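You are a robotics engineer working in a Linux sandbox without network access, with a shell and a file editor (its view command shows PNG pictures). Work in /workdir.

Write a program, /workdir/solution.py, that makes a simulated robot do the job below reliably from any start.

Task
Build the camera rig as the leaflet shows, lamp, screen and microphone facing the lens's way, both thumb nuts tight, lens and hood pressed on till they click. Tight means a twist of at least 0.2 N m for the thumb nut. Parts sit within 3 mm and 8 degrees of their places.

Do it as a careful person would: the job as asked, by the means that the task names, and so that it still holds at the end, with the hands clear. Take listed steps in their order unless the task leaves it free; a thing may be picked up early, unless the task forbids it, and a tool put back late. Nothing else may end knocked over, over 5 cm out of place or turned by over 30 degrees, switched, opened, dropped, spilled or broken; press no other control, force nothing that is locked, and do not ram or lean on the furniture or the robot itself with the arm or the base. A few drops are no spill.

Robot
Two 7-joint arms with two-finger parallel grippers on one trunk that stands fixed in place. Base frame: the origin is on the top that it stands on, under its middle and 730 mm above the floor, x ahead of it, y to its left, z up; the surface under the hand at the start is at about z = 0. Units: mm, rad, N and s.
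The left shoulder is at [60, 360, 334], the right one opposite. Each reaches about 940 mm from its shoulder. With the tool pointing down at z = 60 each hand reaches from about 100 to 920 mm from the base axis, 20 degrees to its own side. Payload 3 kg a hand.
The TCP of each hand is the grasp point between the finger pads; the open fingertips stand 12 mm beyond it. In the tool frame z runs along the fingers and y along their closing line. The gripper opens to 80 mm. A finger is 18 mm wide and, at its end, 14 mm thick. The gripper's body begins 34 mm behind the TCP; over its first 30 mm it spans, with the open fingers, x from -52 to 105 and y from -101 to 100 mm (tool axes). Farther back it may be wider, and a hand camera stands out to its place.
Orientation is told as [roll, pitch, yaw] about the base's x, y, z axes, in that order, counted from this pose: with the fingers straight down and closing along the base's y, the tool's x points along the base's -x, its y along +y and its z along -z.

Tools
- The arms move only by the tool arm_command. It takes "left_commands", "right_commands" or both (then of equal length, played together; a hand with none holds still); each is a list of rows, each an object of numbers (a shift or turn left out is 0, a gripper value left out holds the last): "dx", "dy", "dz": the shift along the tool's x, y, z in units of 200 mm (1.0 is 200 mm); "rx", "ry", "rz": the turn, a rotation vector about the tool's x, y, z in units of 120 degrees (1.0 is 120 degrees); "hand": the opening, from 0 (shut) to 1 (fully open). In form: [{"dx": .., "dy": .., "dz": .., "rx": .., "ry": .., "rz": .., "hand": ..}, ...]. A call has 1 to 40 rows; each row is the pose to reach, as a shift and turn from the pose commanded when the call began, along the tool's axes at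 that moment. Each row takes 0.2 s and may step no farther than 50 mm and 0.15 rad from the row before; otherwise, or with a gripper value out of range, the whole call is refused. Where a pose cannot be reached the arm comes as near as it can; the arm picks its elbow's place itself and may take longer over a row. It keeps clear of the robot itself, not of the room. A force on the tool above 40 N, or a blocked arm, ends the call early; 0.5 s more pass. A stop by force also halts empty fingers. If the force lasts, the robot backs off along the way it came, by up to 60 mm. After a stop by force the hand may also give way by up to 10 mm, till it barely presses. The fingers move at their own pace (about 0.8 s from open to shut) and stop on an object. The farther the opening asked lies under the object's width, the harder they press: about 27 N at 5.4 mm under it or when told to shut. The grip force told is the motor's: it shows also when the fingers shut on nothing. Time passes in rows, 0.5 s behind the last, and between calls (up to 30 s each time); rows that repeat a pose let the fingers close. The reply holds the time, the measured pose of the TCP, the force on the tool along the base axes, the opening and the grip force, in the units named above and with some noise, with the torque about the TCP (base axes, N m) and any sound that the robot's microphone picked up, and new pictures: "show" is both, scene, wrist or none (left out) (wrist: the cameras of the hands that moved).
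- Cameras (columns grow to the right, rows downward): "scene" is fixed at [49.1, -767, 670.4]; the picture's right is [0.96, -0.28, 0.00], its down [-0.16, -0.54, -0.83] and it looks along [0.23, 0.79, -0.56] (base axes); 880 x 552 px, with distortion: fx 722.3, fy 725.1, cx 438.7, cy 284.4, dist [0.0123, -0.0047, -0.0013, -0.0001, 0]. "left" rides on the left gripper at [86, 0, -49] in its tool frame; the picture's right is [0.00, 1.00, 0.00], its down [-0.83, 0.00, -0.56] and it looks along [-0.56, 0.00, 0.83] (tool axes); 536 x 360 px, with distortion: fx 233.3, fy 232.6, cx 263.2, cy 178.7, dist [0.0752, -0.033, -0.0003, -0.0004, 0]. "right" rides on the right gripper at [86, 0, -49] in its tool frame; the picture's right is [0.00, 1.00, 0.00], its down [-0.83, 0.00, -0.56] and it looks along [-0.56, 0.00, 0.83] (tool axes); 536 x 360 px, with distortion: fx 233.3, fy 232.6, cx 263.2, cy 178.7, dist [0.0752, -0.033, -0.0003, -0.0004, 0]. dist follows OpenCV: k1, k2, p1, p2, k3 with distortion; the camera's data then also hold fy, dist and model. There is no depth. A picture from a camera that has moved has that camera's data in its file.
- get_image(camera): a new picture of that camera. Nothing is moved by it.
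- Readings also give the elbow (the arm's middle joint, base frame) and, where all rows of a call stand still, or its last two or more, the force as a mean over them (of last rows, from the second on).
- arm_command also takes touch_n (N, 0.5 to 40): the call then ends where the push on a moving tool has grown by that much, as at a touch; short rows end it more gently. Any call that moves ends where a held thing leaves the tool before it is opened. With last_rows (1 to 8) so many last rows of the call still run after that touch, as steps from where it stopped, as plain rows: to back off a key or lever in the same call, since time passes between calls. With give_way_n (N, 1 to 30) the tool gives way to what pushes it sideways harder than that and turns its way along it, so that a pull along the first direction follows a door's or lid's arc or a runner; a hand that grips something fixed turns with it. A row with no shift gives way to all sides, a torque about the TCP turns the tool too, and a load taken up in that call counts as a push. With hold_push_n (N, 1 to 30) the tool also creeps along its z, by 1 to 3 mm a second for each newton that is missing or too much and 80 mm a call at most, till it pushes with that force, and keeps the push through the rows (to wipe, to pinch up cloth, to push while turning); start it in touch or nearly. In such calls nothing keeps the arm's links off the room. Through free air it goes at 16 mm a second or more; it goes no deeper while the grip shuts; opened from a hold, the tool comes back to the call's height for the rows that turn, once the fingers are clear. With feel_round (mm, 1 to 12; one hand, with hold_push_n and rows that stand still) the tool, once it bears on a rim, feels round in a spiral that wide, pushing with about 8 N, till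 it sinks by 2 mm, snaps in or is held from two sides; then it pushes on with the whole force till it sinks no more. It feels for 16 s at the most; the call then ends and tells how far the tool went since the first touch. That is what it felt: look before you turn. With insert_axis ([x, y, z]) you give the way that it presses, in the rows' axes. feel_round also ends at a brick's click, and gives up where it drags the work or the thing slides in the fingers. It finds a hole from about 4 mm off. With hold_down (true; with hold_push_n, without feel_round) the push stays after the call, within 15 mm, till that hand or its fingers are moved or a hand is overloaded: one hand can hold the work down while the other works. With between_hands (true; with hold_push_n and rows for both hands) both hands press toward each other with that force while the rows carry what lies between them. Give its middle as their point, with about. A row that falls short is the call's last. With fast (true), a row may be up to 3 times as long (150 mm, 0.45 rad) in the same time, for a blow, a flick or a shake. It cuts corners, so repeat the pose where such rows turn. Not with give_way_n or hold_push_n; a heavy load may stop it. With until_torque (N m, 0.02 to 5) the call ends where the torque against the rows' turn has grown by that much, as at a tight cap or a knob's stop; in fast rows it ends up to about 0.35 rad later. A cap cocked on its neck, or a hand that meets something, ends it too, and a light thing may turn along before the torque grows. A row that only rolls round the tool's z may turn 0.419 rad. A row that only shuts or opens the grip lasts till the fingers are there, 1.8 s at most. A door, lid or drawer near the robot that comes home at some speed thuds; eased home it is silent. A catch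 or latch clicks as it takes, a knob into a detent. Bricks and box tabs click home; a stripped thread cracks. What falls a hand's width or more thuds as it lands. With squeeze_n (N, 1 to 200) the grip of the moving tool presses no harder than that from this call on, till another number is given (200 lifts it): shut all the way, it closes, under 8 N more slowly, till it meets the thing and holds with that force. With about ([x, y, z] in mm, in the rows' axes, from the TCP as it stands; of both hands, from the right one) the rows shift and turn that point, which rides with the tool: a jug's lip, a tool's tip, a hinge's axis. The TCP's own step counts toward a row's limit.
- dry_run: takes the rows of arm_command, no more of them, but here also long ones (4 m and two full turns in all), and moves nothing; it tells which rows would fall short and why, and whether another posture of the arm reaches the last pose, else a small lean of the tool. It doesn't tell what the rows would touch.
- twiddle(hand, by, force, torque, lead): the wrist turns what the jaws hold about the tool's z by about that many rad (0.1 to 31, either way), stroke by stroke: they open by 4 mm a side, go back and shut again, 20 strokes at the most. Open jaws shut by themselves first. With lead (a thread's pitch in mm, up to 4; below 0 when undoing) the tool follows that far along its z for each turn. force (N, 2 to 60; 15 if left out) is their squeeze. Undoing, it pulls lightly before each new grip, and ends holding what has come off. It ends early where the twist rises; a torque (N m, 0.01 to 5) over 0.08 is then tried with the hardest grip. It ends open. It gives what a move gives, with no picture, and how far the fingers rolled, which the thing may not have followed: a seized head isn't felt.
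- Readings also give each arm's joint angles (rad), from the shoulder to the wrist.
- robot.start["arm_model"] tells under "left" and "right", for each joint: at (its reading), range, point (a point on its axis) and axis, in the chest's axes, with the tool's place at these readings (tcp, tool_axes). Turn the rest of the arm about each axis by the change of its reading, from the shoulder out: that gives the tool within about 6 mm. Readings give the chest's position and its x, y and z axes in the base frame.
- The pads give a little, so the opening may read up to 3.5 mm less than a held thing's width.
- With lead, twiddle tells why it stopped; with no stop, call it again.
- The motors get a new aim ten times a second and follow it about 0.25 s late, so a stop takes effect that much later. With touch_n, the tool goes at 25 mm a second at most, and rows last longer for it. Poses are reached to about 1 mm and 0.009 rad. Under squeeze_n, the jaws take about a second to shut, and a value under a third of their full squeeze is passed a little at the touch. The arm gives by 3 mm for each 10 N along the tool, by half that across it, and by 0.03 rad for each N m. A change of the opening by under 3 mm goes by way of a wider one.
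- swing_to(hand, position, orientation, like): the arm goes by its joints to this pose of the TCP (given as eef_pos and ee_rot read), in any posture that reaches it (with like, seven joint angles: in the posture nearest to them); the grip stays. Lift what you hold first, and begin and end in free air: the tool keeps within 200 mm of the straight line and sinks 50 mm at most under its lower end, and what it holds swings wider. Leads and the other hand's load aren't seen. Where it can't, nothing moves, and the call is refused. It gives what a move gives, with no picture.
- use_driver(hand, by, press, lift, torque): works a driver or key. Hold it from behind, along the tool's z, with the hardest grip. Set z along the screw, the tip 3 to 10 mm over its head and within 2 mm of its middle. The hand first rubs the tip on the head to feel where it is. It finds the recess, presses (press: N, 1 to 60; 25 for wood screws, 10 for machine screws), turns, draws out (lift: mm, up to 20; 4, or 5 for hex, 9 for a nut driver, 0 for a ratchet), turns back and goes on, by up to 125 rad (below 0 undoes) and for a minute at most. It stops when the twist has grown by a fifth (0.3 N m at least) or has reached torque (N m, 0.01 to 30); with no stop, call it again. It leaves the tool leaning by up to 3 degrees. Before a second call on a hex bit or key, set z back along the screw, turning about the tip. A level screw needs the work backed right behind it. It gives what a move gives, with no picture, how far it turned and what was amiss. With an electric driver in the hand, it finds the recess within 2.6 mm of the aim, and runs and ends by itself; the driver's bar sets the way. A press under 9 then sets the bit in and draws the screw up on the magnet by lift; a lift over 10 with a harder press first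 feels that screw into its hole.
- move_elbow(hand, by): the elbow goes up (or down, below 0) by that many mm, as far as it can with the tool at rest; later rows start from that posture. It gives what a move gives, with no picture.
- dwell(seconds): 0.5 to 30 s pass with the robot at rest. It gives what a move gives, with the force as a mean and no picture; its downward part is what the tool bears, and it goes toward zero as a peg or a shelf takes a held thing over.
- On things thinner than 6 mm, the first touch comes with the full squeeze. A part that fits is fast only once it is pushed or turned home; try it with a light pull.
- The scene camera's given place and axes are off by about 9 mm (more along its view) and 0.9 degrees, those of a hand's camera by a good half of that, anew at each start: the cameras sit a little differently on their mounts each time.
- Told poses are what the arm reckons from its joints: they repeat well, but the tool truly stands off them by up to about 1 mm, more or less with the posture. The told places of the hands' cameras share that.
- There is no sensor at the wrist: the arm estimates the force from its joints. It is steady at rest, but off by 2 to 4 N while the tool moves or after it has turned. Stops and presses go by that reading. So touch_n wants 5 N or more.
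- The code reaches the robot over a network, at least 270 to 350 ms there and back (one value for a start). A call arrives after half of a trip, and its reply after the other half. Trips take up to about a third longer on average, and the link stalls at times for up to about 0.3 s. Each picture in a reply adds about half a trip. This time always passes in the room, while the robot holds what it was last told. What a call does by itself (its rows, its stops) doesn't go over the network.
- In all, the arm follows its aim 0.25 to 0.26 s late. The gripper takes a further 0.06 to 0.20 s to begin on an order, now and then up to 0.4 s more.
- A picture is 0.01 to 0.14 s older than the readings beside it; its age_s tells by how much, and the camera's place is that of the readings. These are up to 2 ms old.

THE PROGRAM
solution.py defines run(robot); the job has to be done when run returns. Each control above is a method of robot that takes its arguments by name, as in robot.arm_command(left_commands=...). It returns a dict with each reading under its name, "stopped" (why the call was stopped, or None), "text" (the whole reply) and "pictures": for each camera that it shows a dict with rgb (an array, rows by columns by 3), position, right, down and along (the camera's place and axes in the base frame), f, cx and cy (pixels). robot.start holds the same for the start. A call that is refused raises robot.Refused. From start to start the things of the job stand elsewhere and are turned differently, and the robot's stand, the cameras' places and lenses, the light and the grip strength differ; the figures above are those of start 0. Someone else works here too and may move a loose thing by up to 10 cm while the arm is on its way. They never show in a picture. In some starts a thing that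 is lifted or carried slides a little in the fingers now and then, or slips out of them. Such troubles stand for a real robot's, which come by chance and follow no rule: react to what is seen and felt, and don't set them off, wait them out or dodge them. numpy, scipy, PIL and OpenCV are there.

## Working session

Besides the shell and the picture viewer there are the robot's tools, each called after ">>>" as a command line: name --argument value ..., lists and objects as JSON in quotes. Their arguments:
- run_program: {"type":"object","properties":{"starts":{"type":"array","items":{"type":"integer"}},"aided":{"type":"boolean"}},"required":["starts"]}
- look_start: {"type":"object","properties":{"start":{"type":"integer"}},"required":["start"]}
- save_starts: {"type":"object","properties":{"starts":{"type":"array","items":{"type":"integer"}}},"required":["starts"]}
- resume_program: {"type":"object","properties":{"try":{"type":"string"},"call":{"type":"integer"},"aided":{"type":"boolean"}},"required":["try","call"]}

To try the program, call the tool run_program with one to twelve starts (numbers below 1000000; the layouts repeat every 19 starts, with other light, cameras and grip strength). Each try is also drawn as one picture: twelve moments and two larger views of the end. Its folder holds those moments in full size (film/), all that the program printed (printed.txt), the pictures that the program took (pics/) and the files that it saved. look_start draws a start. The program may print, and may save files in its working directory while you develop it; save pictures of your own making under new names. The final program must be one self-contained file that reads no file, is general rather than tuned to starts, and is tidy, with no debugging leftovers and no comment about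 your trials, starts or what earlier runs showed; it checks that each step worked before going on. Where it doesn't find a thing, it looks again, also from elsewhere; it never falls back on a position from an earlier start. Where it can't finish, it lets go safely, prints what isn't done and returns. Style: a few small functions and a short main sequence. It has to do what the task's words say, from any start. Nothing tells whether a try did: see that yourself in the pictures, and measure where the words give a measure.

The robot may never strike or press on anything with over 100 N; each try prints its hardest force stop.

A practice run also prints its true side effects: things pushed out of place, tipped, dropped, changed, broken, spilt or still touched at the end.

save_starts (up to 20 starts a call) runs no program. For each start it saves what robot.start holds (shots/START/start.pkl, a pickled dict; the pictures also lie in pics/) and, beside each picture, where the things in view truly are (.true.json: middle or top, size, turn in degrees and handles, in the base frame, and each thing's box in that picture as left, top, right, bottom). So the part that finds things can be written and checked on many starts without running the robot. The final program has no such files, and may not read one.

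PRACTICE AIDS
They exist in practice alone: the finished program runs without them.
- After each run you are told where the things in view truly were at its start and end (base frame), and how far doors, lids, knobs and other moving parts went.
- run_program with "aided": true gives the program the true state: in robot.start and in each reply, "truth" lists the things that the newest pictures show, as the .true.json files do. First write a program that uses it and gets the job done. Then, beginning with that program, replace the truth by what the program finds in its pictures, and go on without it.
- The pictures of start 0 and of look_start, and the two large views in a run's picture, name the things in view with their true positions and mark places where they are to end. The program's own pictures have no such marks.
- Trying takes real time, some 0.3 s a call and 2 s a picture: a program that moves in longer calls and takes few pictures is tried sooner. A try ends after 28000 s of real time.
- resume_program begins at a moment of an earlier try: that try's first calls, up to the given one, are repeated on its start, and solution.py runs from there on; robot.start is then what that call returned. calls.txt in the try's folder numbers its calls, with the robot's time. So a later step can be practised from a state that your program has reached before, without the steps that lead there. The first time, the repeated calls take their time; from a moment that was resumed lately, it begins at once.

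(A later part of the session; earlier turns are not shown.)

```bash
cd /workdir/dev; cat a_geometry.py b_shapes.py c_arm.py
```

```text
import copy
import itertools

from harness import log, snapshot, save, begin  # dev
import cv2
import numpy as np
from scipy import ndimage
from scipy.optimize import least_squares
from scipy.spatial import cKDTree
from scipy.spatial.transform import Rotation

# ---------------------------------------------------------------- poses (4 x 4, mm)

X, Y, Z = np.eye(3)
RNG = np.random.default_rng(0)


class Trouble(Exception):
    """Something went wrong; another try may do better."""


class Stuck(Trouble):
    """No way to go on is seen."""


def frame(p=(0, 0, 0), R=np.eye(3)):
    T = np.eye(4)
    T[:3, :3], T[:3, 3] = R, p
    return T


def shift(x=0.0, y=0.0, z=0.0):
    return frame((x, y, z))


def turn(axis, degrees):
    return frame(R=Rotation.from_rotvec(np.radians(degrees) * axis).as_matrix())


def nudge(v):
    """Pose from a shift (mm) and a rotation vector (degrees)."""
    return frame(v[:3], Rotation.from_rotvec(np.radians(v[3:])).as_matrix())


def inv(T):
    return np.linalg.inv(T)


def apply(T, points):
    return points @ np.swapaxes(T[..., :3, :3], -1, -2) + (T[:3, 3] if T.ndim == 2 else T[..., None, :3, 3])


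def moved(T, offset):
    T = T.copy()
    T[..., :3, 3] += offset
    return T


def unit(v):
    return v / np.maximum(np.linalg.norm(v, axis=-1, keepdims=True), 1e-9)


def gap(A, B):
    """Shift (mm) and rotation vector (degrees) from A to B in A's axes."""
    D = inv(A) @ B
    return np.r_[D[:3, 3], np.degrees(Rotation.from_matrix(D[:3, :3]).as_rotvec())]


def heading(T):
    return np.degrees(np.arctan2(T[1, 0], T[0, 0]))


def span(lo, hi, step):
    return np.linspace(lo, hi, int(np.ceil(abs(hi - lo) / step)) + 1)


def grid(*axes):
    return np.stack(np.meshgrid(*axes, indexing='ij'), -1).reshape(-1, len(axes))


TOOL_DOWN = turn(Y, 180)
from a_geometry import *
# ---------------------------------------------------------------- shapes made of blocks and cylinders

# Colours as seen beside the grey table, which counts as (1, 1, 1).
PALETTE = dict(table=(.92, .92, .92), black=(.35, .35, .37), hole=(.15, .15, .16), slate=(.47, .48, .52), steel=(1.25, 1.25, 1.28),
               white=(1.38, 1.37, 1.35), beige=(1.25, 1.19, 1.05), wood=(1.0, .82, .61), gold=(1.2, 1.0, .5), amber=(1.45, .88, .32),
               red=(.98, .36, .32), brown=(.67, .5, .43), green=(.45, .84, .58), blue=(.43, .6, .96), screen=(.44, .5, .63),
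               glass=(.07, .09, .2), leds=(1.3, 1.2, 1.0), vents=(.8, .8, .82), open=(.6, .6, .6))
COLOURS = np.array(list(PALETTE.values()), np.float32)
UNSURE = [list(PALETTE).index(name) for name in ('steel', 'open')]
EDGE_STEP = 2.0


class Solid:
    """A block (narrower at the top by taper) or an upright cylinder, with softened edges."""

    def __init__(self, place, half, colour, soft, taper=0.0, is_round=False):
        self.place, self.half, self.soft, self.taper, self.is_round = place, np.array(half, float), soft, taper, is_round
        self.colour = list(PALETTE).index(colour)
        slope = taper / (2 * half[2])
        self.normals = unit(np.array([X + slope * Z, -X + slope * Z, Y + slope * Z, -Y + slope * Z, Z, -Z]))
        self.depths = (self.normals * (np.array([X, -X, Y, -Y, Z, -Z]) * self.corner(np.array([1, 1, 0])) + [0, 0, 1] * np.array([[0]] * 4 + [[1], [-1]]) * half[2])).sum(1)
        rim = self.ring(half[0], 8) if is_round else grid((-1, 1), (-1, 1), (0,))
        self.hull = apply(place, self.corner(np.vstack([rim + Z, rim - Z])))

    def placed(self, pose):
        other = copy.copy(self)
        other.place, other.hull = pose @ self.place, apply(pose, self.hull)
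        return other

    def corner(self, signs):
        """Points given by shares (-1 to 1) of the half sizes."""
        return signs * (self.half - self.taper * (signs[..., 2:] + 1) / 2 * [1, 1, 0])

    def ring(self, radius, step):
        angle = np.linspace(0, 2 * np.pi, max(12, int(2 * np.pi * radius / step)), endpoint=False)
        return np.c_[np.cos(angle), np.sin(angle), 0 * angle]

    def edges(self):
        """Rows of: centre of the softened edge, tangent, the two face normals, radius, side (of a cylinder's outline)."""
        rows = []

        def add(points, tangent, a, b, radius, side=0):
            one = np.ones((len(points), 1))
            core = points - (not side) * radius * (a + b) / (1 + (one * a * b).sum(1, keepdims=True))
            R = self.place[:3, :3].T
            rows.append(np.c_[apply(self.place, core), one * tangent @ R, one * a @ R, one * b @ R, one * radius, one * side])

        def shares(length):
            count = int(max(length - 2 * self.soft - 1, 0) / EDGE_STEP + 0.5)
            return ((np.arange(count) + 0.5) / max(count, 1) * 2 - 1)[:, None] * (1 - (2 * self.soft + 1) / length)

        if self.is_round:
            out = self.ring(self.half[0], EDGE_STEP)
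            for sign in (1, -1):
                add(out * self.half[0] + sign * self.half[2] * Z, np.cross(Z, out), out, sign * Z, self.soft)
                add(shares(2 * self.half[2]) * self.half[2] * Z, Z, X, Y, self.half[0], sign)
        else:
            faces = np.array([X, -X, Y, -Y, Z, -Z])
            for i, j in itertools.combinations(range(6), 2):
                along = np.abs(np.cross(faces[i], faces[j]))
                if along.any():
                    points = self.corner(faces[i] + faces[j] + shares(2 * self.half @ along) * along)
                    add(points, unit(np.cross(self.normals[i], self.normals[j])), self.normals[i], self.normals[j], self.soft)
        return np.vstack(rows)

    def skin(self, step):
        """Rows of: surface point, normal, colour."""
        if self.is_round:
            radius, _, height = self.half
            out = self.ring(radius, step)
            sheets = [(out * radius + z * Z, out) for z in span(-height, height, step)]
            sheets += [(self.ring(r, step) * r + sign * height * Z, sign * Z) for r in span(0.5, radius - 0.5, step) for sign in (1, -1)]
        else:
            sheets = [(self.corner(grid(*[span(-1, 1, step / self.half[k]) if k != i // 2 else [1 - 2 * (i % 2)] for k in range(3)])), normal)
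                      for i, normal in enumerate(self.normals)]
        return np.vstack([np.c_[apply(self.place, p), np.broadcast_to(n, p.shape) @ self.place[:3, :3].T, np.full(len(p), self.colour)]
                          for p, n in sheets])

    def depth(self, points):
        """About how far the points are outside (below 0: inside)."""
        p = apply(inv(self.place), points)
        flat = (p @ self.normals.T - self.depths).max(-1)
        return np.maximum(flat, np.hypot(p[..., 0], p[..., 1]) - self.half[0]) if self.is_round else flat


def block(x, y, z, colour, soft=0.3, taper=0.0):
    """A block from its extents, each (low, high) or a half width."""
    lo, hi = np.array([(-e, e) if np.isscalar(e) else e for e in (x, y, z)], float).T
    return Solid(shift(*(lo + hi) / 2), (hi - lo) / 2, colour, soft, taper)


def cylinder(radius, z, colour, soft=0.2, at=np.eye(4)):
    return Solid(at @ shift(z=sum(z) / 2), (radius, radius, (z[1] - z[0]) / 2), colour, soft, is_round=True)


class Shape:
    """A rigid thing: its solids, their edges and points on its surface."""

    def __init__(self, *solids, step=3.0):
        self.solids = solids
        self.edges = np.vstack([s.edges() for s in solids])
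        self.main_edges = np.vstack([s.edges() for s in solids if s.half.min() > 1 or s is solids[0]])
        self.local = np.array([inv(s.place) for s in solids])
        self.normals, self.depths = np.array([s.normals for s in solids]), np.array([s.depths for s in solids])
        self.radii = np.array([s.half[0] if s.is_round else 1e4 for s in solids])
        self.colours = np.array([s.colour for s in solids])
        skin = np.vstack([s.skin(step) for s in solids])
        self.skin = skin[self.depth(skin[:, :3] + 0.05 * skin[:, 3:6]) > 0]
        self.points = self.skin[:, :3]
        self.centre = (self.points.min(0) + self.points.max(0)) / 2
        self.radius = np.linalg.norm(self.points - self.centre, axis=1).max()

    def depth(self, points):
        return np.min([s.depth(points) for s in self.solids], 0)

    def cast(self, origin, rays):
        """Where rays (origin + t * ray) first meet the shape: t (or infinity), the colour and the normal."""
        o = self.local[:, :3, :3] @ origin + self.local[:, :3, 3]
        d = rays @ self.local[:, :3, :3].transpose(0, 2, 1)
        rate = self.normals @ d.transpose(0, 2, 1) + 1e-12
        t = (self.depths - (self.normals @ o[..., None])[..., 0])[..., None] / rate
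        entries = np.where(rate < 0, t, -np.inf)
        a, b = d[..., 0] ** 2 + d[..., 1] ** 2 + 1e-12, d[..., 0] * o[:, None, 0] + d[..., 1] * o[:, None, 1]
        square = b * b - a * (o[:, 0] ** 2 + o[:, 1] ** 2 - self.radii ** 2)[:, None]
        root = np.sqrt(np.abs(square))
        wall = (-b - root) / a
        enter, leave = np.maximum(entries.max(1), wall), np.minimum(np.where(rate > 0, t, np.inf).min(1), (root - b) / a)
        enter[(square < 0) | (enter > leave) | (enter < 0)] = np.inf
        k, n = enter.argmin(0), np.arange(len(rays))
        normal = np.where((enter[k, n] == wall[k, n])[:, None], unit((o[k] + wall[k, n, None] * d[k, n]) * [1, 1, 0]),
                          self.normals[k, entries[k, :, n].argmax(1)])
        return enter[k, n], self.colours[k], (normal[:, None] @ self.local[k, :3, :3])[:, 0]
from a_geometry import *
# ---------------------------------------------------------------- the arm's shape and kinematics


def balls(xs, ys, zs, radius):
    centres = grid(np.atleast_1d(xs), np.atleast_1d(ys), np.atleast_1d(zs))
    return np.c_[centres, np.full(len(centres), radius)]


def carried(spheres, pose):
    return np.c_[apply(pose, spheres[:, :3]), spheres[:, 3]]


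HAND_BALLS = np.vstack([
    balls((-10, 10), span(-94, 94, 10), -42, 8.5), balls(0, span(-84, 84, 14), (-56, -74), 20),
    balls(0, span(-82, 82, 16), -96, 24), balls(0, 0, (-95, -110), 36), balls(0, 0, (-135, -165), 50),
    balls(0, (-50, -72, -92), -118, 14), balls(45, 45, -135, 32),
    balls(-41, (-7, 7), (-53, -63, -73), 13.5), balls(92, 0, -63, 22),
    *[balls(x, 0, -92 + 0.44 * (x - 30), 8) for x in span(30, 80, 8)]])
# A rough cover with the berth that the robot keeps between its hand and itself.
WIDE_HAND = np.vstack([balls(0, span(-82, 82, 41), -62, 42), balls(0, (-24, 24), -6, 32), balls((-38, 92), 0, -63, 36), balls(12, 12, -135, 62)])
FINGER_BALLS = np.vstack([
    balls((-6, 0, 6), (3.5, 10.5), (8.5, 3, -3), 3.7), balls((-5, 0, 5), 13, -10, 5),
    balls((-5, 5), 16, -17, 6.5), balls((-4, 4), 19, (-25, -32), 8)])


def hand_balls(opening):
    """Spheres (x, y, z, radius) that cover the gripper, in the tool frame."""
    finger = FINGER_BALLS + [0, opening / 2, 0, 0]
    return np.vstack([HAND_BALLS, finger, finger * [1, -1, 1, 1]])


class Chain:
    """Forward and inverse kinematics of one arm, for many postures at once."""

    def __init__(self, start, side):
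        model = start['arm_model'][side]
        chest = frame(start['chest position'], np.array(start['chest axes']).T)
        self.at, self.limits = np.array(model['at']), np.array(model['range'])
        self.points = apply(chest, np.array(model['point']))
        self.axes = unit(np.array(model['axis']) @ chest[:3, :3].T)
        self.tool = chest @ frame(model['tcp'], Rotation.from_matrix(np.array(model['tool_axes']).T).as_matrix())
        self.cross = np.array([np.cross(np.eye(3), axis) for axis in self.axes])

    def forward(self, q):
        """Tool poses, joint places and joint axes."""
        R, t, places, axes = np.eye(3)[None].repeat(len(q), 0), np.zeros((len(q), 3)), [], []
        for point, axis, K, angle in zip(self.points, self.axes, self.cross, (q - self.at).T[..., None, None]):
            places.append(R @ point + t)
            axes.append(R @ axis)
            R = R @ (np.eye(3) + np.sin(angle) * K + (1 - np.cos(angle)) * (K @ K))
            t = places[-1] - R @ point
        T = np.eye(4)[None].repeat(len(q), 0)
        T[:, :3, :3], T[:, :3, 3] = R, t
        return T @ self.tool, np.stack(places, 1), np.stack(axes, 1)

    def slack(self, q):
        return np.minimum(q - self.limits[:, 0], self.limits[:, 1] - q).min(-1)

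    def solve(self, goals, q, rounds=12, relax=0.0):
        """Postures near q for the goals, and whether they reach; relax draws them off the joint limits."""
        middle, half = self.limits.mean(1), np.ptp(self.limits, axis=1) / 2
        for left in range(rounds, -1, -1):
            T, places, axes = self.forward(q)
            twist = Rotation.from_matrix(goals[..., :3, :3] @ T[:, :3, :3].transpose(0, 2, 1)).as_rotvec()
            error = np.c_[(goals[..., :3, 3] - T[:, :3, 3]) / 300, twist]
            if not left:
                return q, np.linalg.norm(error, axis=1) < 0.003
            Jt = np.concatenate([np.cross(axes, T[:, None, :3, 3] - places) / 300, axes], 2)
            J = Jt.transpose(0, 2, 1)
            u = (q - middle) / half
            pull = -relax * (left > 3) * (u ** 7 + [0, 0, 0.4, 0, 0.1, 0, 0] * u)
            rest = error[..., None] - J @ pull[..., None]
            step = (Jt @ np.linalg.solve(J @ Jt + 1e-3 * np.eye(6), rest))[..., 0] + pull
            step /= np.maximum(1, np.abs(step).max(1) / 0.5)[:, None]
            q = np.clip(q + step, self.limits[:, 0] + 0.03, self.limits[:, 1] - 0.03)

    def seeds(self, goals):
        """Elbow-up postures that face the goals: three elbow leans and two wrist turns for each."""
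        out = goals[:, :3, 3] - 150 * goals[:, :3, 2] - self.points[0]
        bearing, sign = np.arctan2(out[:, 1], out[:, 0]), self.axes[0, 2]
        yaw = np.arctan2(-goals[:, 0, 1], goals[:, 1, 1])
        roll = (sign * (bearing - yaw) + 0.785 + np.pi) % (2 * np.pi) - np.pi - 0.785
        rolls = (np.clip(roll, -3.4, 1.8), np.clip(roll - 2 * np.pi * np.sign(roll + 0.785), -3.4, 1.8))
        one = np.ones(len(goals))
        return np.stack([np.stack([sign * bearing - lean, -0.2 * one, lean * one, 2.3 * one, 0 * one, one, r], 1)
                         for lean in (0, -0.8, 0.8) for r in rolls], 1)

    def link_balls(self, q):
        """Tool poses and spheres that cover the shoulder, upper arm, forearm and wrist."""
        T, P, A = self.forward(q)
        along = unit(P[:, 5] - P[:, 3])
        down = T[:, :3, 2]
        wrist = P[:, 6] - 107 * down
        spheres = [(P[:, 1] + s * A[:, 1], 66) for s in (-74, 0, 74)]
        spheres += [(P[:, 1] + s * (P[:, 2] - P[:, 1]), 68) for s in (0.3, 0.55, 0.8)]
        spheres += [(P[:, 3] + s * A[:, 3], 66) for s in (-55, 0, 55)]
        spheres += [(P[:, 5] - s * np.sign((along * A[:, 4]).sum(1))[:, None] * A[:, 4], 66) for s in (300, 235, 170)]
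        spheres += [(P[:, 5] - s * along + t * A[:, 5], 60) for s in (0, 85) for t in (-65, 0, 65)]
        spheres += [(wrist, 56), (wrist - 40 * down, 52)]
        return T, np.stack([np.c_[c, np.full(len(q), r)] for c, r in spheres], 1)

    def trunk_balls(self):
        x, y, _ = self.points[0]
        return np.vstack([balls(x, y, (25, 70), 80), balls(x, y, (120, 160, 200), 66), balls(x, y, 260, 90), balls((x - 90, x - 45), (y - 40, y + 40), 25, 66)])
```

```bash
cd /workdir/dev; cat d_motion.py f_parts.py
```

```text
from c_arm import *
# ---------------------------------------------------------------- obstacles and moving

CAMERA_MOUNT = frame((86, 0, -49), Rotation.from_matrix(np.array([[0, 1, 0], [-0.8274, 0, -0.5617], [-0.5617, 0, 0.8274]]).T).as_matrix())
FAR = 30.0


class Mount:
    """Where a hand camera sits in its tool's frame."""
    local = seat = CAMERA_MOUNT


class Obstacles:
    """Surface points of things, flat bounds (normal, offset) and spheres of the robot."""

    def __init__(self, points, bounds, spheres):
        self.tree, self.bounds, self.spheres = cKDTree(points, leafsize=32, balanced_tree=False), bounds, spheres

    def room(self, centres, radii):
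        """Least gap (FAR at most) between each set of spheres and the things and bounds."""
        gaps = (centres @ self.bounds[:, :3].T - self.bounds[:, 3]).min(-1) - radii
        for pick in (radii < 10, (radii >= 10) & (radii < 40), radii >= 40):
            if pick.any():
                found = self.tree.query(centres[:, pick], distance_upper_bound=radii[pick].max() + FAR)[0]
                gaps[:, pick] = np.minimum(gaps[:, pick], found - radii[pick])
        return np.minimum(gaps.min(1), FAR)

    def hand_room(self, poses, shape):
        return self.room(apply(poses, shape[:, :3]), shape[:, 3])

    def arm_room(self, chain, q, shape):
        """Least gap of hand and links, with some extra berth for the links and round the robot."""
        T, links = chain.link_balls(q)
        gaps = np.minimum(self.hand_room(T, shape), self.room(links[:, 3:, :3], links[0, 3:, 3]) - 12)
        rough = np.concatenate([links, np.c_[apply(T, WIDE_HAND[:, :3]), np.tile(WIDE_HAND[:, 3:], (len(q), 1, 1))]], 1)
        for own, others, berth in ((rough[:, 3:], self.spheres[None], 22), (rough[:, 12:], chain.trunk_balls()[None], 8), (rough[:, 12:], links[:, :4], -20)):
            apart = np.linalg.norm(own[:, :, None, :3] - others[:, None, :, :3], axis=-1) - own[:, :, None, 3] - others[:, None, :, 3]
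            gaps = np.minimum(gaps, apart.min((1, 2)) - berth)
        return gaps


def between(A, B, step, degrees):
    """Poses along the straight way from A (left out) to B."""
    v = gap(A, B)
    n = int(np.ceil(max(np.linalg.norm(v[:3]) / step, np.linalg.norm(v[3:]) / degrees, 1e-6)))
    return [A @ nudge(v * i / n) for i in range(1, n + 1)]


def find_path(chain, start, goal, clear):
    """Postures that lead from start to goal by straight joint moves, all passing clear(); None if there are none."""
    def free(a, b):
        steps = span(0, 1, 0.03 / max(np.abs(b - a).max(), 0.03))
        return all(clear(a + s[:, None] * (b - a)).all() for s in (steps[::4], steps))

    def shortened(way):
        k = next(k for k in range(len(way) - 1, 0, -1) if k == 1 or free(way[0], way[k]))
        return [way[k]] + (shortened(way[k:]) if k + 1 < len(way) else [])

    if free(start, goal):
        return [goal]
    trees = [[start]], [[goal]]
    for k in range(500):
        near, far = trees[k % 2], trees[1 - k % 2]
        way, rise = (near[0], 70 * (1 + k // 2) * Z) if k < 8 else (near[RNG.integers(len(near))], RNG.normal(50 * Z, 60))
        q = chain.solve(moved(chain.forward(way[-1][None])[0], rise), way[-1][None], 6)[0][0]
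        if k >= 8 and k % 4 > 1:
            q = np.clip(q + 0.3 * (far[RNG.integers(len(far))][-1] - q) + RNG.normal(0, 0.2, 7), *(chain.limits + [0.1, -0.1]).T)
        if chain.slack(q) > 0.05 and clear(q[None])[0] and free(way[-1], q):
            near.append(way + [q])
            for other in sorted(far, key=lambda other: np.abs(other[-1] - q).max() - chain.forward(other[-1][None])[0][0, 2, 3] / 200)[:3]:
                if free(q, other[-1]):
                    return shortened((near[-1] + other[::-1])[::1 - 2 * (k % 2)])
    return None


class Arm:
    """One arm with its gripper and camera."""

    def __init__(self, robot, side):
        self.robot, self.side, self.chain = robot, side, Chain(robot.start, side)
        self.mount, self.outward = Mount(), 1 if side == 'left' else -1
        self.held, self.hold, self.grip, self.load = None, None, None, np.zeros((0, 4))
        self.way_back, self.shunned = [], []
        self.read(robot.start)
        self.aim = self.pose

    def read(self, reply):
        self.reply = reply
        value = lambda name: np.array(reply[f'{self.side}_{name}'], float)
        self.pose = frame(value('eef_pos'), Rotation.from_euler('xyz', value('ee_rot')).as_matrix()) @ TOOL_DOWN
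        self.q, self.force, self.torque = value('joint angles'), value('force'), value('wrist_torque')
        self.opening = float(value('opening'))
        return reply

    def shape(self):
        return np.vstack([hand_balls(self.opening), self.load])

    def spheres(self):
        """Coarse cover of the whole arm, for the other one to avoid."""
        T, links = self.chain.link_balls(self.q[None])
        return np.vstack([self.chain.trunk_balls(), links[0], carried(np.vstack([WIDE_HAND, self.load[::10] + [0, 0, 0, 10]]), T[0])])

    def follow(self, poses, opening=None, **options):
        """Plays the poses as rows of one call."""
        rows = []
        for T in poses:
            v = gap(self.aim, T) / [200, 200, 200, 120, 120, 120]
            rows.append(dict(zip(('dx', 'dy', 'dz', 'rx', 'ry', 'rz'), v.tolist())))
            if opening is not None:
                rows[-1]['hand'] = float(np.clip(opening / 80, 0, 1))
        reply = self.read(self.robot.arm_command(**{self.side + '_commands': rows}, **options))
        self.aim = self.pose if reply['stopped'] else poses[-1]
        return reply

    def move(self, *goals, step=30, **options):
        """Goes straight from goal to goal."""
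        poses = [pose for a, b in zip((self.aim, *goals), goals) for pose in between(a, b, step, 7)]
        for i in range(0, len(poses), 36):
            reply = self.follow(poses[i:i + 36], **options)
            if reply['stopped']:
                break
        return reply

    def gets_to(self, *goals, **options):
        """Whether a move gets there. A touch counts when it is felt twice, since the force reading jumps as the joints start."""
        stopped = self.move(*goals, **options)['stopped']
        if stopped and 'touch_n' in options:
            stopped = self.move(goals[-1], **options)['stopped']
        return not stopped and np.abs(gap(self.pose, goals[-1])).max() < 4

    def reach(self, *goals, **options):
        if not self.gets_to(*goals, **options):
            raise Trouble(f'the {self.side} hand cannot get to its place')

    def roll(self, angle, step, **options):
        """Turns the tool about its z by so many rad."""
        return self.follow([self.aim @ turn(Z, np.degrees(a)) for a in span(0, angle, step)[1:]] or [self.aim], **options)

    def ease_to(self, goal):
        """A small correction, which stops at a touch."""
        if np.abs(gap(self.aim, goal)).max() > 30:
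            raise Trouble(f'the {self.side} hand is far from its place')
        self.reach(goal, step=4, touch_n=9)

    def back_out(self):
        way, self.way_back = self.way_back, []
        if way:
            self.move(*way, step=20)

    def twiddle(self, **options):
        reply = self.read(self.robot.twiddle(hand=self.side, **options))
        self.aim = self.pose
        return reply

    def set_opening(self, opening):
        return self.follow([self.aim], opening)

    def swing(self, end):
        """Makes a straight joint move, in pieces so short that the arm has no cause to take a way of its own, as it would to keep a load level."""
        start, shares = self.q, span(0, 1, 0.1)[:, None]
        T = self.chain.forward(start + shares * (end - start))[0]
        chord = T[0] + shares[..., None] * (T[-1] - T[0])
        tipped = np.linalg.norm(unit(chord[:, 2, :3]) - T[:, 2, :3], axis=1).max() if self.held else 0
        if tipped > 0.07 or np.linalg.norm(T - chord, axis=1)[:, 3].max() > 120 or T[:, 2, 3].min() < chord[:, 2, 3].min() - 30:
            self.swing((start + end) / 2)
            return self.swing(end)
        angles = Rotation.from_matrix((T[-1] @ TOOL_DOWN)[:3, :3]).as_euler('xyz')
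        try:
            stopped = self.read(self.robot.swing_to(hand=self.side, position=T[-1, :3, 3].tolist(), orientation=angles.tolist(), like=end.tolist()))['stopped']
            self.aim = self.pose if stopped else T[-1]
        except self.robot.Refused:
            stopped = self.move(*T[1:])['stopped']
        elbows = self.chain.forward(np.array([self.q, end]))[1][:, 3]
        if stopped or np.abs(gap(self.pose, T[-1])).max() > 4 or np.linalg.norm(elbows[0] - elbows[1]) > 60:
            raise Trouble(f'the {self.side} arm does not get through')

    def postures(self, goals, obstacles, shape, margin):
        """For each goal the best clear posture and its cost (infinite where there is none)."""
        seeds = np.concatenate([self.chain.seeds(goals), np.tile(self.q, (len(goals), 1, 1))], 1)
        q, ok = self.chain.solve(np.repeat(goals, seeds.shape[1], 0), seeds.reshape(-1, 7), 18, 0.5)
        slack, room = self.chain.slack(q), np.full(len(q), -np.inf)
        ok &= slack > 0.06
        if ok.any():
            room[ok] = obstacles.arm_room(self.chain, q[ok], shape)
        cost = 0.25 * np.abs(q - self.q).max(1) + 3 * np.maximum(0, 0.5 - slack) + 0.3 * np.abs(q[:, 2]) + np.maximum(0, 0.9 - q[:, 3])
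        cost = np.where(room > margin, cost + np.maximum(0, 6 - room) / 10, np.inf).reshape(len(goals), -1)
        best = cost.argmin(1)
        return q.reshape(len(goals), -1, 7)[np.arange(len(goals)), best], cost.min(1)

    def travel(self, q, obstacles):
        """Goes to a posture on a clear way; False if there is none."""
        shape = self.shape()
        ends = np.array([self.q, q])
        tight = obstacles.arm_room(self.chain, ends, shape) - 1.5

        def clear(margin):
            return lambda qs: obstacles.arm_room(self.chain, qs, shape) > np.minimum(margin, (tight + 3 * margin * np.abs(qs[:, None] - ends).max(2)).min(1))

        path = find_path(self.chain, self.q, q, clear(14)) or find_path(self.chain, self.q, q, clear(6))
        for waypoint in path or ():
            self.swing(waypoint)
        return path is not None
from e_vision import *
# ---------------------------------------------------------------- the parts: origin under the middle, front towards -y

FORWARD = turn(X, 90)


def peg(x, y, z, colour, at=(0, 0)):
    sides = (at[0] - x, at[0] + x), (at[1] - y, at[1] + y)
    return block(*sides, (z[0], z[1] - 1.5), colour, 0), block(*sides, (z[1] - 1.5, z[1]), colour, 0, 1)


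def disc(radius, z, colour, at=np.eye(4)):
    return cylinder(radius, (z - 0.1, z + 0.05), colour, 0, at)


def patch(x, y, z, colour):
    return block(x, y, (z - 0.1, z + 0.05), colour, 0)


SHAPES = {
    'baseplate': Shape(
        block(100, 60, (0, 14), 'slate', 1.5), *peg(17.5, 5.7, (14, 22), 'steel', (0, -25)),
        *[cylinder(4, (14, 119), 'steel', 0.8, shift(x, -25)) for x in (-76, 76)],
        *[block((-79.8, -10.2), y, (14, 26), 'black', 0) for y in ((15.2, 19.6), (52.4, 56.8))],
        *[block(x, (19.6, 52.4), (14, 26), 'black', 0) for x in ((-79.8, -75.4), (-14.6, -10.2))],
        block((46, 64), (29, 47), (14, 125), 'steel', 1), *peg(6, 4.5, (125, 137), 'steel', (55, 38))),
    'power bank': Shape(block(30, 16, (0, 40), 'beige', 1)),
    'release plate': Shape(block(35, 20, (0, 12), 'red', 1), block(15.8, 4.8, (12, 21), 'steel', 0.5)),
    'camera': Shape(
        block(55, 23, (0, 64.3), 'black', 3), block(18, 20.7, (64.3, 78.3), 'black', 0, 4.8),
        cylinder(24.5, (23, 30), 'steel', 0, shift(z=33.2) @ FORWARD), disc(19.1, 30, 'black', shift(z=33.2) @ FORWARD),
        patch((-49.25, -30.75), 15.25, 64.3, 'hole'), patch((38.7, 41.3), 12.3, 64.3, 'hole'),
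        *[patch(x, 14.7, 64.3, 'blue') for x in ((35.8, 38.3), (41.7, 44.2))]),
    'memory card': Shape(block(1.1, 12, (0, 32), 'blue', 0.2), step=2),
    'battery': Shape(block(9, 15, (0, 42), 'green', 1)),
    'side grip': Shape(cylinder(13.9, (0, 91), 'brown', 0), disc(4.25, 91, 'hole')),
    'bridge bar': Shape(block(92, 18, (0, 8), 'steel', 0.5), *[disc(4.5, 8, 'hole', shift(x)) for x in (-76, 76)],
                        *peg(6, 4.5, (8, 20), 'black', (-24, 0)), *peg(4.5, 6, (8, 20), 'blue', (34, 0))),
    'thumb nut': Shape(cylinder(13.5, (4, 14), 'gold', 0), cylinder(7.5, (0, 4), 'gold', 0), disc(4.1, 14, 'hole')),
    'lens': Shape(cylinder(18.7, (0, 7), 'steel', 0), cylinder(24, (7, 44), 'black', 0), cylinder(24.1, (38, 40.5), 'blue', 0),
                  cylinder(21, (44, 52.2), 'black', 0.5), disc(17, 52.2, 'glass')),
    'hood': Shape(cylinder(25.3, (0, 8), 'black', 0), cylinder(26.8, (8, 22), 'black', 0), disc(23.2, 22, 'open')),
    'shock mount': Shape(block(10, 12, (0, 22), 'blue', 2), *peg(4.5, 6, (22, 34), 'black')),
    'lamp': Shape(block(28, 11, (0, 52), 'white', 1), block(22, (-11.05, -10.9), (8, 48), 'leds', 0),
                  *[block(x, (-17.3, -11), (0, 40), 'white') for x in ((-28, -23), (23, 28))]),
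    'microphone': Shape(
        block(8.6, 8.8, (0, 18), 'black', 0.5), cylinder(9.5, (-35, 13), 'steel', 1, shift(z=25.5) @ FORWARD),
        cylinder(8.2, (13, 43), 'steel', 1.5, shift(z=25.5) @ FORWARD),
        *[cylinder(8.3, (y, y + 1.4), 'vents', 0, shift(z=25.5) @ FORWARD) for y in span(18, 38.8, 4.2)], step=2),
    'filter': Shape(block(25, 1.5, (0, 58), 'amber', 0.2)),
    'windscreen': Shape(cylinder(14.8, (0, 39), 'red', 9), cylinder(14.7, (0, 16), 'red', 0)),
    'monitor': Shape(block(42, 10, (0, 62), 'black', 2), block(38.5, (-10.05, -9.9), (14, 58), 'screen', 0),
                     block(26, (9.9, 10.05), (26.8, 53.2), 'vents', 0)),
}
HOLDERS = {'memory card': block(15, 20, (-5, 11), 'wood', 0.5), 'filter': block(32, 15, (-5, 12), 'wood', 0.5)}
ONE_WAY = ('baseplate', 'camera', 'bridge bar', 'lamp', 'microphone', 'monitor')
LOOKALIKES = {'shock mount': (0, 90), **dict.fromkeys(ONE_WAY, (0, 180))}
```

```bash
cd /workdir/dev; cat e_vision.py g_survey.py
```

```text
from b_shapes import *
from d_motion import *
# ---------------------------------------------------------------- fitting shapes to pictures

ROUND = ('side grip', 'thumb nut', 'lens', 'hood', 'windscreen')
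LYING_FREE = np.array([20, 20, 0, 0, 0, 20.0])
MOSTLY_HUE = np.eye(3) - 0.2


class Thing:
    """A shape at a pose; with a parent (a thing or an arm) it rides on that."""

    def __init__(self, name, shape, local, parent=None):
        self.name, self.shape, self.local, self.parent = name, shape, local, parent

    @property
    def pose(self):
        return self.local if self.parent is None else self.parent.pose @ self.local

    def lineage(self):
        return [self] + (self.parent.lineage() if isinstance(self.parent, Thing) else [])

    @property
    def centre(self):
        return apply(self.pose, self.shape.centre)

    def points(self):
        return apply(self.pose, self.shape.points)

    def cast(self, origin, rays):
        t, colour, normal = self.shape.cast(apply(inv(self.pose), origin), rays @ self.pose[:3, :3])
        return t, colour, normal @ self.pose[:3, :3].T


class View:
    """A picture of a hand camera, with its colours scaled so that the table is 1."""

    def __init__(self, picture, arm, hidden=np.zeros((0, 4))):
        self.mount, self.tool, self.opening, self.local = arm.mount, arm.pose, arm.opening, np.eye(4)
        self.focal, self.middle = np.array([picture['f'], picture['fy']]), np.array([picture['cx'], picture['cy']])
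        self.k1, self.k2, self.p1, self.p2 = picture['dist'][:4]
        rgb = picture['rgb'].astype(np.float32)
        self.size = np.array(rgb.shape[1::-1])
        self.mask = self.outline_mask(hidden)
        self.image = rgb / table_colour(rgb, self.mask)
        tone = tones(cv2.GaussianBlur(self.image, (0, 0), 0.7))
        slant, calm = edge_slant(tone)
        self.tones, self.slant, self.bare = (a.astype(np.float16) for a in (tone, slant, calm * likeness(tone, tones(COLOURS[0]))))
        self.plain = (calm > 0.4) & (tone[..., 0] > -1.1) & (np.hypot(tone[..., 1], tone[..., 2]) < 0.14)

    @property
    def camera(self):
        return self.tool @ self.mount.local @ self.local

    def pixels(self, c):
        """Pixels of points given in the camera's frame."""
        depth = np.maximum(c[..., 2], 5)
        x, y = np.clip(c[..., 0] / depth, -1.3, 1.3), np.clip(c[..., 1] / depth, -1.0, 1.0)
        r = x * x + y * y
        gain = 1 + r * (self.k1 + self.k2 * r) + 2 * (self.p1 * y + self.p2 * x)
        return np.stack([x * gain + self.p2 * r, y * gain + self.p1 * r], -1) * self.focal + self.middle

    def project(self, points):
        return self.pixels(apply(inv(self.camera), points))

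    def rays(self, pixels):
        """Rays (camera's frame, depth 1) through pixels."""
        rays = np.c_[(pixels - self.middle) / self.focal, np.ones(len(pixels))]
        for _ in range(5):
            rays[:, :2] += (pixels - self.pixels(100 * rays)) / self.focal
        return rays

    def outline_mask(self, hidden):
        """Which pixels are free of the fingers and of the hidden spheres."""
        mask = np.ones(self.size[::-1], np.uint8)
        for points in finger_hulls(self.opening):
            cv2.fillConvexPoly(mask, cv2.convexHull(self.pixels(apply(inv(self.mount.local), points)).astype(np.int32)), 0)
        for centre, radius in zip(apply(inv(self.camera), hidden[:, :3]), hidden[:, 3]):
            rim = centre + radius * unit(grid(*[(-1, -0.4, 0.4, 1)] * 3))
            if rim[:, 2].min() > 5:
                cv2.fillConvexPoly(mask, cv2.convexHull(self.pixels(rim).astype(np.int32)), 0)
        mask[:3], mask[-3:], mask[:, :3], mask[:, -3:] = 0, 0, 0, 0
        return mask > 0

    def may_show(self, thing):
        return self.mask[self.index(self.project(apply(thing.pose, thing.shape.points[::23])))].any()

    def index(self, pixels):
        u = np.clip(np.rint(pixels).astype(int), 0, self.size - 1)
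        return u[..., 1], u[..., 0]

    def sample(self, pixels):
        u = pixels.astype(np.float32)
        return cv2.remap(self.image, u[..., 0], u[..., 1], cv2.INTER_LINEAR, borderMode=cv2.BORDER_REPLICATE)


def finger_hulls(opening):
    pad = grid((-10, 10), (-1, 15.5), (-7, 13))
    shank = np.vstack([grid((-10, 10), (8, 18), (-5,)), grid((-11.5, 11.5), (15, 27.5), (-30,))])
    root = grid((-12, 12), (0, 28), (-27, -40))
    return [(p + [0, opening / 2, 0]) * [1, side, 1] for p in (pad, shank, root) for side in (1, -1)]


def table_colour(rgb, mask):
    """The usual colour of the smooth, grey, bright part of a picture."""
    soft = cv2.GaussianBlur(rgb, (0, 0), 2)
    grey = soft.mean(2)
    rough = cv2.dilate(grey, np.ones((9, 9))) - cv2.erode(grey, np.ones((9, 9)))
    plain = mask & (rough < 0.08 * grey) & (np.ptp(soft, axis=2) < 0.3 * grey)
    plain = plain if plain.sum() > 500 else mask
    return np.median(soft[plain & (grey >= np.percentile(grey[plain], 35))], 0)


def tones(rgb):
    """Brightness and two hues on a log scale."""
    return np.log(np.maximum(rgb, 0) + 0.05) @ np.array([[1 / 3, 1, 0], [1 / 3, -1, -1], [1 / 3, 0, 1]], np.float32)


def likeness(seen, expected):
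    """From 0 to 1, how well tones agree; light and gloss may pale or deepen a hue."""
    size = np.hypot(expected[..., 1], expected[..., 2]) + 1e-6
    d = seen - expected
    along = (d[..., 1] * expected[..., 1] + d[..., 2] * expected[..., 2]) / size
    across = np.maximum(d[..., 1] ** 2 + d[..., 2] ** 2 - along ** 2, 0)
    return np.exp(-0.5 * ((d[..., 0] / 0.4) ** 2 + (along / (0.055 + 0.42 * size)) ** 2 + across / (0.055 + 0.15 * size) ** 2))


def edge_slant(image):
    """For each pixel the doubled angle of the edges near it, as long as they are clear, and how calm it is there."""
    gx, gy = (ndimage.gaussian_filter(image, (0.9, 0.9, 0), order=order) for order in ((0, 1, 0), (1, 0, 0)))
    xx, xy, yy = (cv2.GaussianBlur((a * b).sum(2), (0, 0), 1.0) for a, b in ((gx, gx), (gx, gy), (gy, gy)))
    total = xx + yy + 0.035 ** 2
    return np.stack([yy - xx, -2 * xy], -1) / total[..., None], 0.035 ** 2 / total


def trace(things, origin, rays):
    """Distance (in ray lengths), colour and normal of what the rays meet first; the table if nothing else."""
    t = np.where(rays[:, 2] < -1e-6, (origin[2] + 1) / np.maximum(-rays[:, 2], 1e-6), 1e3)
    colour, normal, ways = np.zeros(len(rays), int), np.tile(Z, (len(rays), 1)), unit(rays)
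    for thing in things:
        near = np.flatnonzero(np.linalg.norm(np.cross(ways, thing.centre - origin), axis=1) < thing.shape.radius + 1)
        if len(near):
            hit = thing.cast(origin, rays[near])
            first = hit[0] < t[near]
            for old, new in zip((t, colour, normal), hit):
                old[near[first]] = new[first]
    return t, colour, normal


def shaded(colour, normal):
    return COLOURS[colour] * (0.54 + 0.46 * np.maximum(normal[..., 2:], -0.5))


def facing_edges(edges, eye):
    """Where a shape's edges appear from eye (both in its frame), their tangents, whether they face it, and whether as an outline."""
    core, tangent, a, b, radius, side = np.split(edges, (3, 6, 9, 12, 13), 1)
    sight = unit(eye - core)
    towards = (a * sight).sum(-1), (b * sight).sum(-1)
    across, middle = unit(np.cross(tangent, sight)), unit(a + b)
    across *= np.where(side != 0, side, np.sign((across * middle).sum(-1, keepdims=True)))
    square = np.cross(tangent, np.cross(eye - core, tangent))
    lean = np.minimum(radius / np.linalg.norm(square, axis=-1, keepdims=True), 1)
    across = lean * unit(square) + np.sqrt(1 - lean ** 2) * across
    outline = (np.minimum(*towards) < 0.05) | (side[:, 0] != 0)
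    shown = ((np.maximum(*towards) > 0) | (side[:, 0] != 0)) & (np.abs((tangent * sight).sum(-1)) < 0.97)
    return core + radius * np.where(outline[..., None], across, middle), tangent, shown, outline


class Match:
    """Where a picture shows the edges of a thing, looked for within reach pixels of where its pose puts them."""

    def __init__(self, view, thing, scene, reach, most=400):
        self.view, self.thing = view, thing
        eye = view.camera[:3, 3]
        points, tangent, shown, outline = facing_edges(thing.shape.edges, apply(inv(thing.pose), eye))
        world, tangent = apply(thing.pose, points), tangent @ thing.pose[:3, :3].T
        keep = np.flatnonzero(shown & view.mask[view.index(view.project(world))])
        keep = keep[np.unique(np.linspace(0, len(keep) - 1, min(most, len(keep))).astype(int))]
        rays = world[keep] - eye
        distance = np.linalg.norm(rays, axis=1)
        pixel, soft = distance / view.focal[0], (thing.shape.edges[keep, 12] * (thing.shape.edges[keep, 13] == 0))
        aside = unit(np.cross(tangent[keep], rays))
        t, colour, normal = trace(scene, eye, np.vstack([rays + aside * (np.sign(k) * 0.45 * soft + k * pixel)[:, None] for k in (0, 0.9, -0.9, 2.4, -2.4)]))
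        t, colour, look = t.reshape(5, -1), colour.reshape(5, -1), shaded(colour, normal).reshape(5, -1, 3)
        distinct = (colour[1] != colour[2]) | (np.linalg.norm(np.subtract(*normal.reshape(5, -1, 3)[1:3]), axis=1) > 0.5)
        good = distinct & ((1 - t[0]) * distance < 1 + 3 * soft) & ((1 - t[1:3].min(0)) * distance < 12)
        self.blur = np.hypot(0.5, (0.12 + np.where(outline[keep], 0.05, 0.4) * soft) / pixel)[good]
        self.index = keep[good]
        self.points, self.step, self.unsure = points[self.index], (look[1] - look[2])[good], np.isin(colour[1:3, good], UNSURE).any(0)
        narrow = (colour[1:3] != colour[3:]).any(0)[good]
        self.expected = np.clip(np.linalg.norm(self.step, axis=1) / 0.3, 0.3, 1) * np.where(narrow, 0.2, 1)
        self.pixels = view.project(world[self.index])
        along = unit(view.project(world[self.index] + 0.2 * tangent[self.index]) - self.pixels)
        self.normals = along[:, ::-1] * [-1, 1]
        self.normals *= np.sign(((view.project((world[keep] + 0.2 * aside)[good]) - self.pixels) * self.normals).sum(1))[:, None]
        self.offsets, self.weights = self.search(along, reach) if good.any() else np.zeros((2, 0))
        self.targets = (self.pixels * self.normals).sum(1) + self.offsets

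    def search(self, along, reach):
        s = np.arange(-2 * int(reach) - 6, 2 * int(reach) + 7) / 2
        line = self.pixels[:, None] + s[:, None] * self.normals[:, None]
        profile = sum(self.view.sample(line + k * along[:, None]) for k in (-1, 0, 1)) / 3
        slope = 2 * ndimage.gaussian_filter1d(profile, 1.3, axis=1, order=1)
        strength = np.linalg.norm(slope, axis=2)
        agree = (unit(slope @ MOSTLY_HUE) * unit(self.step @ MOSTLY_HUE)[:, None]).sum(2)
        sure = (~self.unsure * np.clip(np.linalg.norm(self.step, axis=1) / 0.12, 0, 1))[:, None]
        clarity = strength ** 2 / (strength ** 2 + 0.04 ** 2) * (1 - sure * (1 - np.clip(agree + 0.2, 0, 1)))
        peak = (strength >= np.roll(strength, 1, 1)) & (strength > np.roll(strength, -1, 1)) & (np.abs(s) <= reach)
        k = (peak * clarity * strength ** 0.3 * np.exp(-(s / reach) ** 2)).argmax(1).clip(1, len(s) - 2)
        n, self.peaks = np.arange(len(k)), peak * clarity * (self.expected * 0.5 / self.blur)[:, None]
        before, at, after = strength[n, k - 1], strength[n, k], strength[n, k + 1]
        fine = np.clip((before - after) / np.minimum(2 * (before - 2 * at + after), -1e-9), -0.5, 0.5)
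        return s[k] + fine / 2, clarity[n, k] * peak[n, k] * self.expected

    def linear(self):
        """The points, how far (pixels) each is from its edge, and the change of that for a shift of the point."""
        camera, world = self.view.camera, apply(self.thing.pose, self.points)
        c = apply(inv(camera), world)
        level = (self.view.pixels(c + np.vstack([0 * X, 0.01 * np.eye(3)])[:, None]) * self.normals).sum(2)
        return world, self.targets - level[0], (level[1:] - level[0]).T / 0.01 @ camera[:3, :3].T

    def support(self):
        """How much of the expected edge is there, and how much is expected."""
        return (self.weights * np.exp(-0.5 * (self.linear()[1] / (0.5 + self.blur)) ** 2)).sum(), self.expected.sum()

    def agreement(self, pivot, steps, width):
        """For each of many small steps about a pivot, how much edge lies within about width pixels of the points."""
        world, _, gradient = self.linear()
        bump = np.exp(-0.5 * (np.arange(-8 * width, 8 * width + 1) / (2 * width)) ** 2)
        field = np.minimum(ndimage.convolve1d(self.peaks, bump, axis=1, mode='constant'), self.peaks.max(1, keepdims=True))
        at = np.rint(2 * twist_rows(world, gradient, pivot) @ steps.T).astype(int) + field.shape[1] // 2
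        return np.take_along_axis(field, at.clip(0, field.shape[1] - 1), 1).sum(0)


def twist_rows(world, gradient, pivot):
    R = pivot[:3, :3]
    return np.c_[gradient @ R, np.radians(np.cross(world - pivot[:3, 3], gradient) @ R)]


class Leeway:
    """How far (mm and degrees, about a pivot in its own frame) a thing, camera mount or view may stray from an anchor."""

    def __init__(self, item, spread, pivot=np.eye(4), anchor=None):
        self.item, self.spread, self.pivot = item, np.array(spread) + 1e-6, pivot
        self.anchor = item.local if anchor is None else anchor

    def strayed(self):
        return gap(self.anchor @ self.pivot, self.item.local @ self.pivot)

    def step(self, v):
        self.item.local = self.item.local @ self.pivot @ nudge(v) @ inv(self.pivot)


def on_table(thing, spread=LYING_FREE):
    spins = thing.name in ROUND and abs(thing.pose[2, 2]) > 0.99
    return Leeway(thing, np.multiply(spread, [1, 1, 1, 1, 1, not spins]), inv(thing.pose) @ frame(thing.centre))


def adjust(matches, leeways, scale, rounds=3):
    """Uses the leeways to make the matched edges fall into place. Returns the spreads that remain."""
    column = {leeway.item: 6 * i for i, leeway in enumerate(leeways)}
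    spread = np.concatenate([leeway.spread for leeway in leeways])
    for _ in range(rounds):
        H, b = np.diag(spread ** -2.0), -np.concatenate([leeway.strayed() for leeway in leeways]) / spread ** 2
        for match in matches:
            world, miss, gradient = match.linear()
            weight = match.weights / (1 + miss ** 2 / (scale ** 2 + match.blur ** 2)) ** 2 / match.blur ** 2 / (1 + match.weights.sum() / 25)
            things, cameras = ([k for k in keys if k in column] for keys in (match.thing.lineage(), (match.view.mount, match.view)))
            J = np.hstack([twist_rows(world, gradient, k.pose @ leeways[column[k] // 6].pivot) for k in things]
                          + [-twist_rows(world, gradient, match.view.camera) for _ in cameras])
            at = np.concatenate([column[k] + np.arange(6) for k in things + cameras])
            H[np.ix_(at, at)] += J.T @ (J * weight[:, None])
            b[at] += J.T @ (miss * weight)
        covariance = np.linalg.inv(H)
        for leeway, step in zip(leeways, (covariance @ b).reshape(-1, 6)):
            leeway.step(step)
    return np.sqrt(np.diag(covariance)).reshape(-1, 6)


def matches_of(things, views, others, reach, most):
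    scene = things + [other for other in others if other not in things]
    matches = [Match(view, thing, scene, reach, most) for thing in things for view in views if view.may_show(thing)]
    return [match for match in matches if len(match.index)]


def hunt(leeway, things, views, others, spread, reach=26):
    """Tries steps of about spread all round, and takes the one that puts most edges of the things onto edges of the views."""
    matches, best = matches_of(things, views, others, reach, 250), np.zeros(6)
    for share, width in ((1, 2), (0.25, 1)) if matches else ():
        steps = best + share * np.array(spread) * RNG.normal(size=(2500, 6)) * span(0, 1, 1 / 2499)[:, None] ** 0.2
        score = sum(match.agreement(leeway.item.pose @ leeway.pivot, steps, width) for match in matches)
        best = steps[np.argmax(score * (1 - 0.012 * ((steps / (np.array(spread) + 1e-6)) ** 2).sum(1)))]
    leeway.step(best)


def fit(leeways, views, others, reaches=(5, 3, 2), most=400, unseen=0):
    """Draws things onto their edges in the views. Returns for each the share of its edges that is then borne out, or unseen if none show."""
    things = [leeway.item for leeway in leeways if isinstance(leeway.item, Thing)]
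    for reach in reaches:
        matches = matches_of(things, views, others, reach, most)
        adjust(matches, leeways, 0.4 * reach)
    sums = np.array([sum((np.array(m.support()) for m in matches if m.thing is thing), np.zeros(2)) for thing in things])
    return (sums[:, 0] + 5 * unseen) / (sums[:, 1] + 5)
from e_vision import *
# ---------------------------------------------------------------- calibrating the hand cameras


def match_features(views):
    """Pairs of rays to the same spot: the two views' numbers and the two rays (cameras' frames)."""
    sift = cv2.SIFT_create(900, contrastThreshold=0.02, enable_precise_upscale=True)
    found = []
    for view in views:
        grey = np.clip(150 * view.image.mean(2), 0, 255).astype(np.uint8)
        spots, marks = sift.detectAndCompute(grey, cv2.erode(view.mask.astype(np.uint8), np.ones((11, 11))))
        found.append((view.rays(np.array([s.pt for s in spots]).reshape(-1, 2)), marks))
    rows = [np.r_[i, j, found[i][0][a.queryIdx], found[j][0][a.trainIdx]]
            for i, j in itertools.combinations(range(len(views)), 2)
            if np.linalg.norm(views[i].camera[:3, 3] - views[j].camera[:3, 3]) > 60 and min(len(found[i][0]), len(found[j][0])) > 2
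            for a, b in cv2.BFMatcher().knnMatch(found[i][1], found[j][1], k=2) if a.distance < 0.72 * b.distance]
    rows = np.array(rows)
    return rows[:, 0].astype(int), rows[:, 1].astype(int), rows[:, 2:5], rows[:, 5:]


def calibrate(arms, views):
    """Sets the camera mounts so that rays to the same spots meet. Returns those spots."""
    i, j, first, second = match_features(views)

    def rays(x):
        for arm, v in zip(arms, x.reshape(-1, 6)):
            arm.mount.local = CAMERA_MOUNT @ nudge(v)
        T = np.array([view.camera for view in views])
        return T[i, :3, 3], T[j, :3, 3], unit((T[i, :3, :3] @ first[..., None])[..., 0]), unit((T[j, :3, :3] @ second[..., None])[..., 0])

    def misses(x):
        p, q, a, b = rays(x)
        apart = (np.cross(a, b) * (p - q)).sum(1) / np.hypot(*np.linalg.norm(np.cross([a, b], p - q), axis=2))
        return np.r_[apart * views[0].focal[0], 0.2 * x / np.tile([5, 5, 5, 0.5, 0.5, 0.5], len(arms))]

    x = np.zeros(6 * len(arms))
    for scale in (3, 1, 0.4):
        x = least_squares(misses, x, loss='cauchy', f_scale=scale, x_scale=np.tile([5, 5, 5, 0.5, 0.5, 0.5], len(arms))).x
    good = np.abs(misses(x)[:len(i)]) < 0.7
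    p, q, a, b = rays(x)
    normal = np.cross(a, b)
    depth = (np.cross(q - p, b) * normal).sum(1) / (normal ** 2).sum(1)
    return (p + depth[:, None] * a)[good & (depth > 50) & (np.linalg.norm(normal, axis=1) > 0.14)]


LEAFLET = Shape(block((0, 1), 210, (0, 297), 'white', 0), step=6)
CHEEKS = np.array([(148 * up + (1 - up) * back, side, 257 * up) for back, side, up in grid(span(0, 195, 6), (-210, 210), span(0, 1, 0.025))])


def find_leaflets(spots, views):
    """The leaflets, largest patch of print first: sheets that lean back by 30 degrees."""
    spots, found = spots[(spots[:, 2] > 20) & (spots[:, 2] < 260) & (spots[:, 0] > 300)], []
    while len(spots) > 25 and len(found) < 2:
        best = np.zeros(len(spots), bool)
        for yaw in span(-25, 25, 0.5):
            lean = turn(Z, yaw) @ turn(Y, 30)
            local = spots @ lean[:3, :3]
            depth = np.argmax(np.convolve(np.bincount(np.clip(local[:, 0], 0, 900).astype(int)), np.ones(5), 'same')) + 0.5
            flat = np.abs(local[:, 0] - depth) < 3
            side = np.sort(local[flat, 1])
            runs = np.split(side, np.flatnonzero(np.diff(side) > 70) + 1)
            run = max(runs, key=len)
            if len(run) > best.sum():
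                left, right = run[-1] + 14, run[0] - 14
                middle = (left + right) / 2 if left - right > 380 else left - 210 if abs(left) < abs(right) else right + 210
                best, pose = flat & np.isin(local[:, 1], run), turn(Z, yaw) @ shift(depth / np.cos(np.radians(30)), middle) @ turn(Y, 30)
        if best.sum() < 25:
            break
        found.append(Thing('leaflet', LEAFLET, pose))
        hunt(on_table(found[-1]), found[-1:], views, found, (0, 30, 0, 0, 0, 0), 50)
        fit([on_table(found[-1], (1, 20, 0, 0, 0, 1))], views, found, (4, 2))
        spots = spots[np.abs(apply(inv(pose), spots)[:, 1]) > 240]
    return found
```

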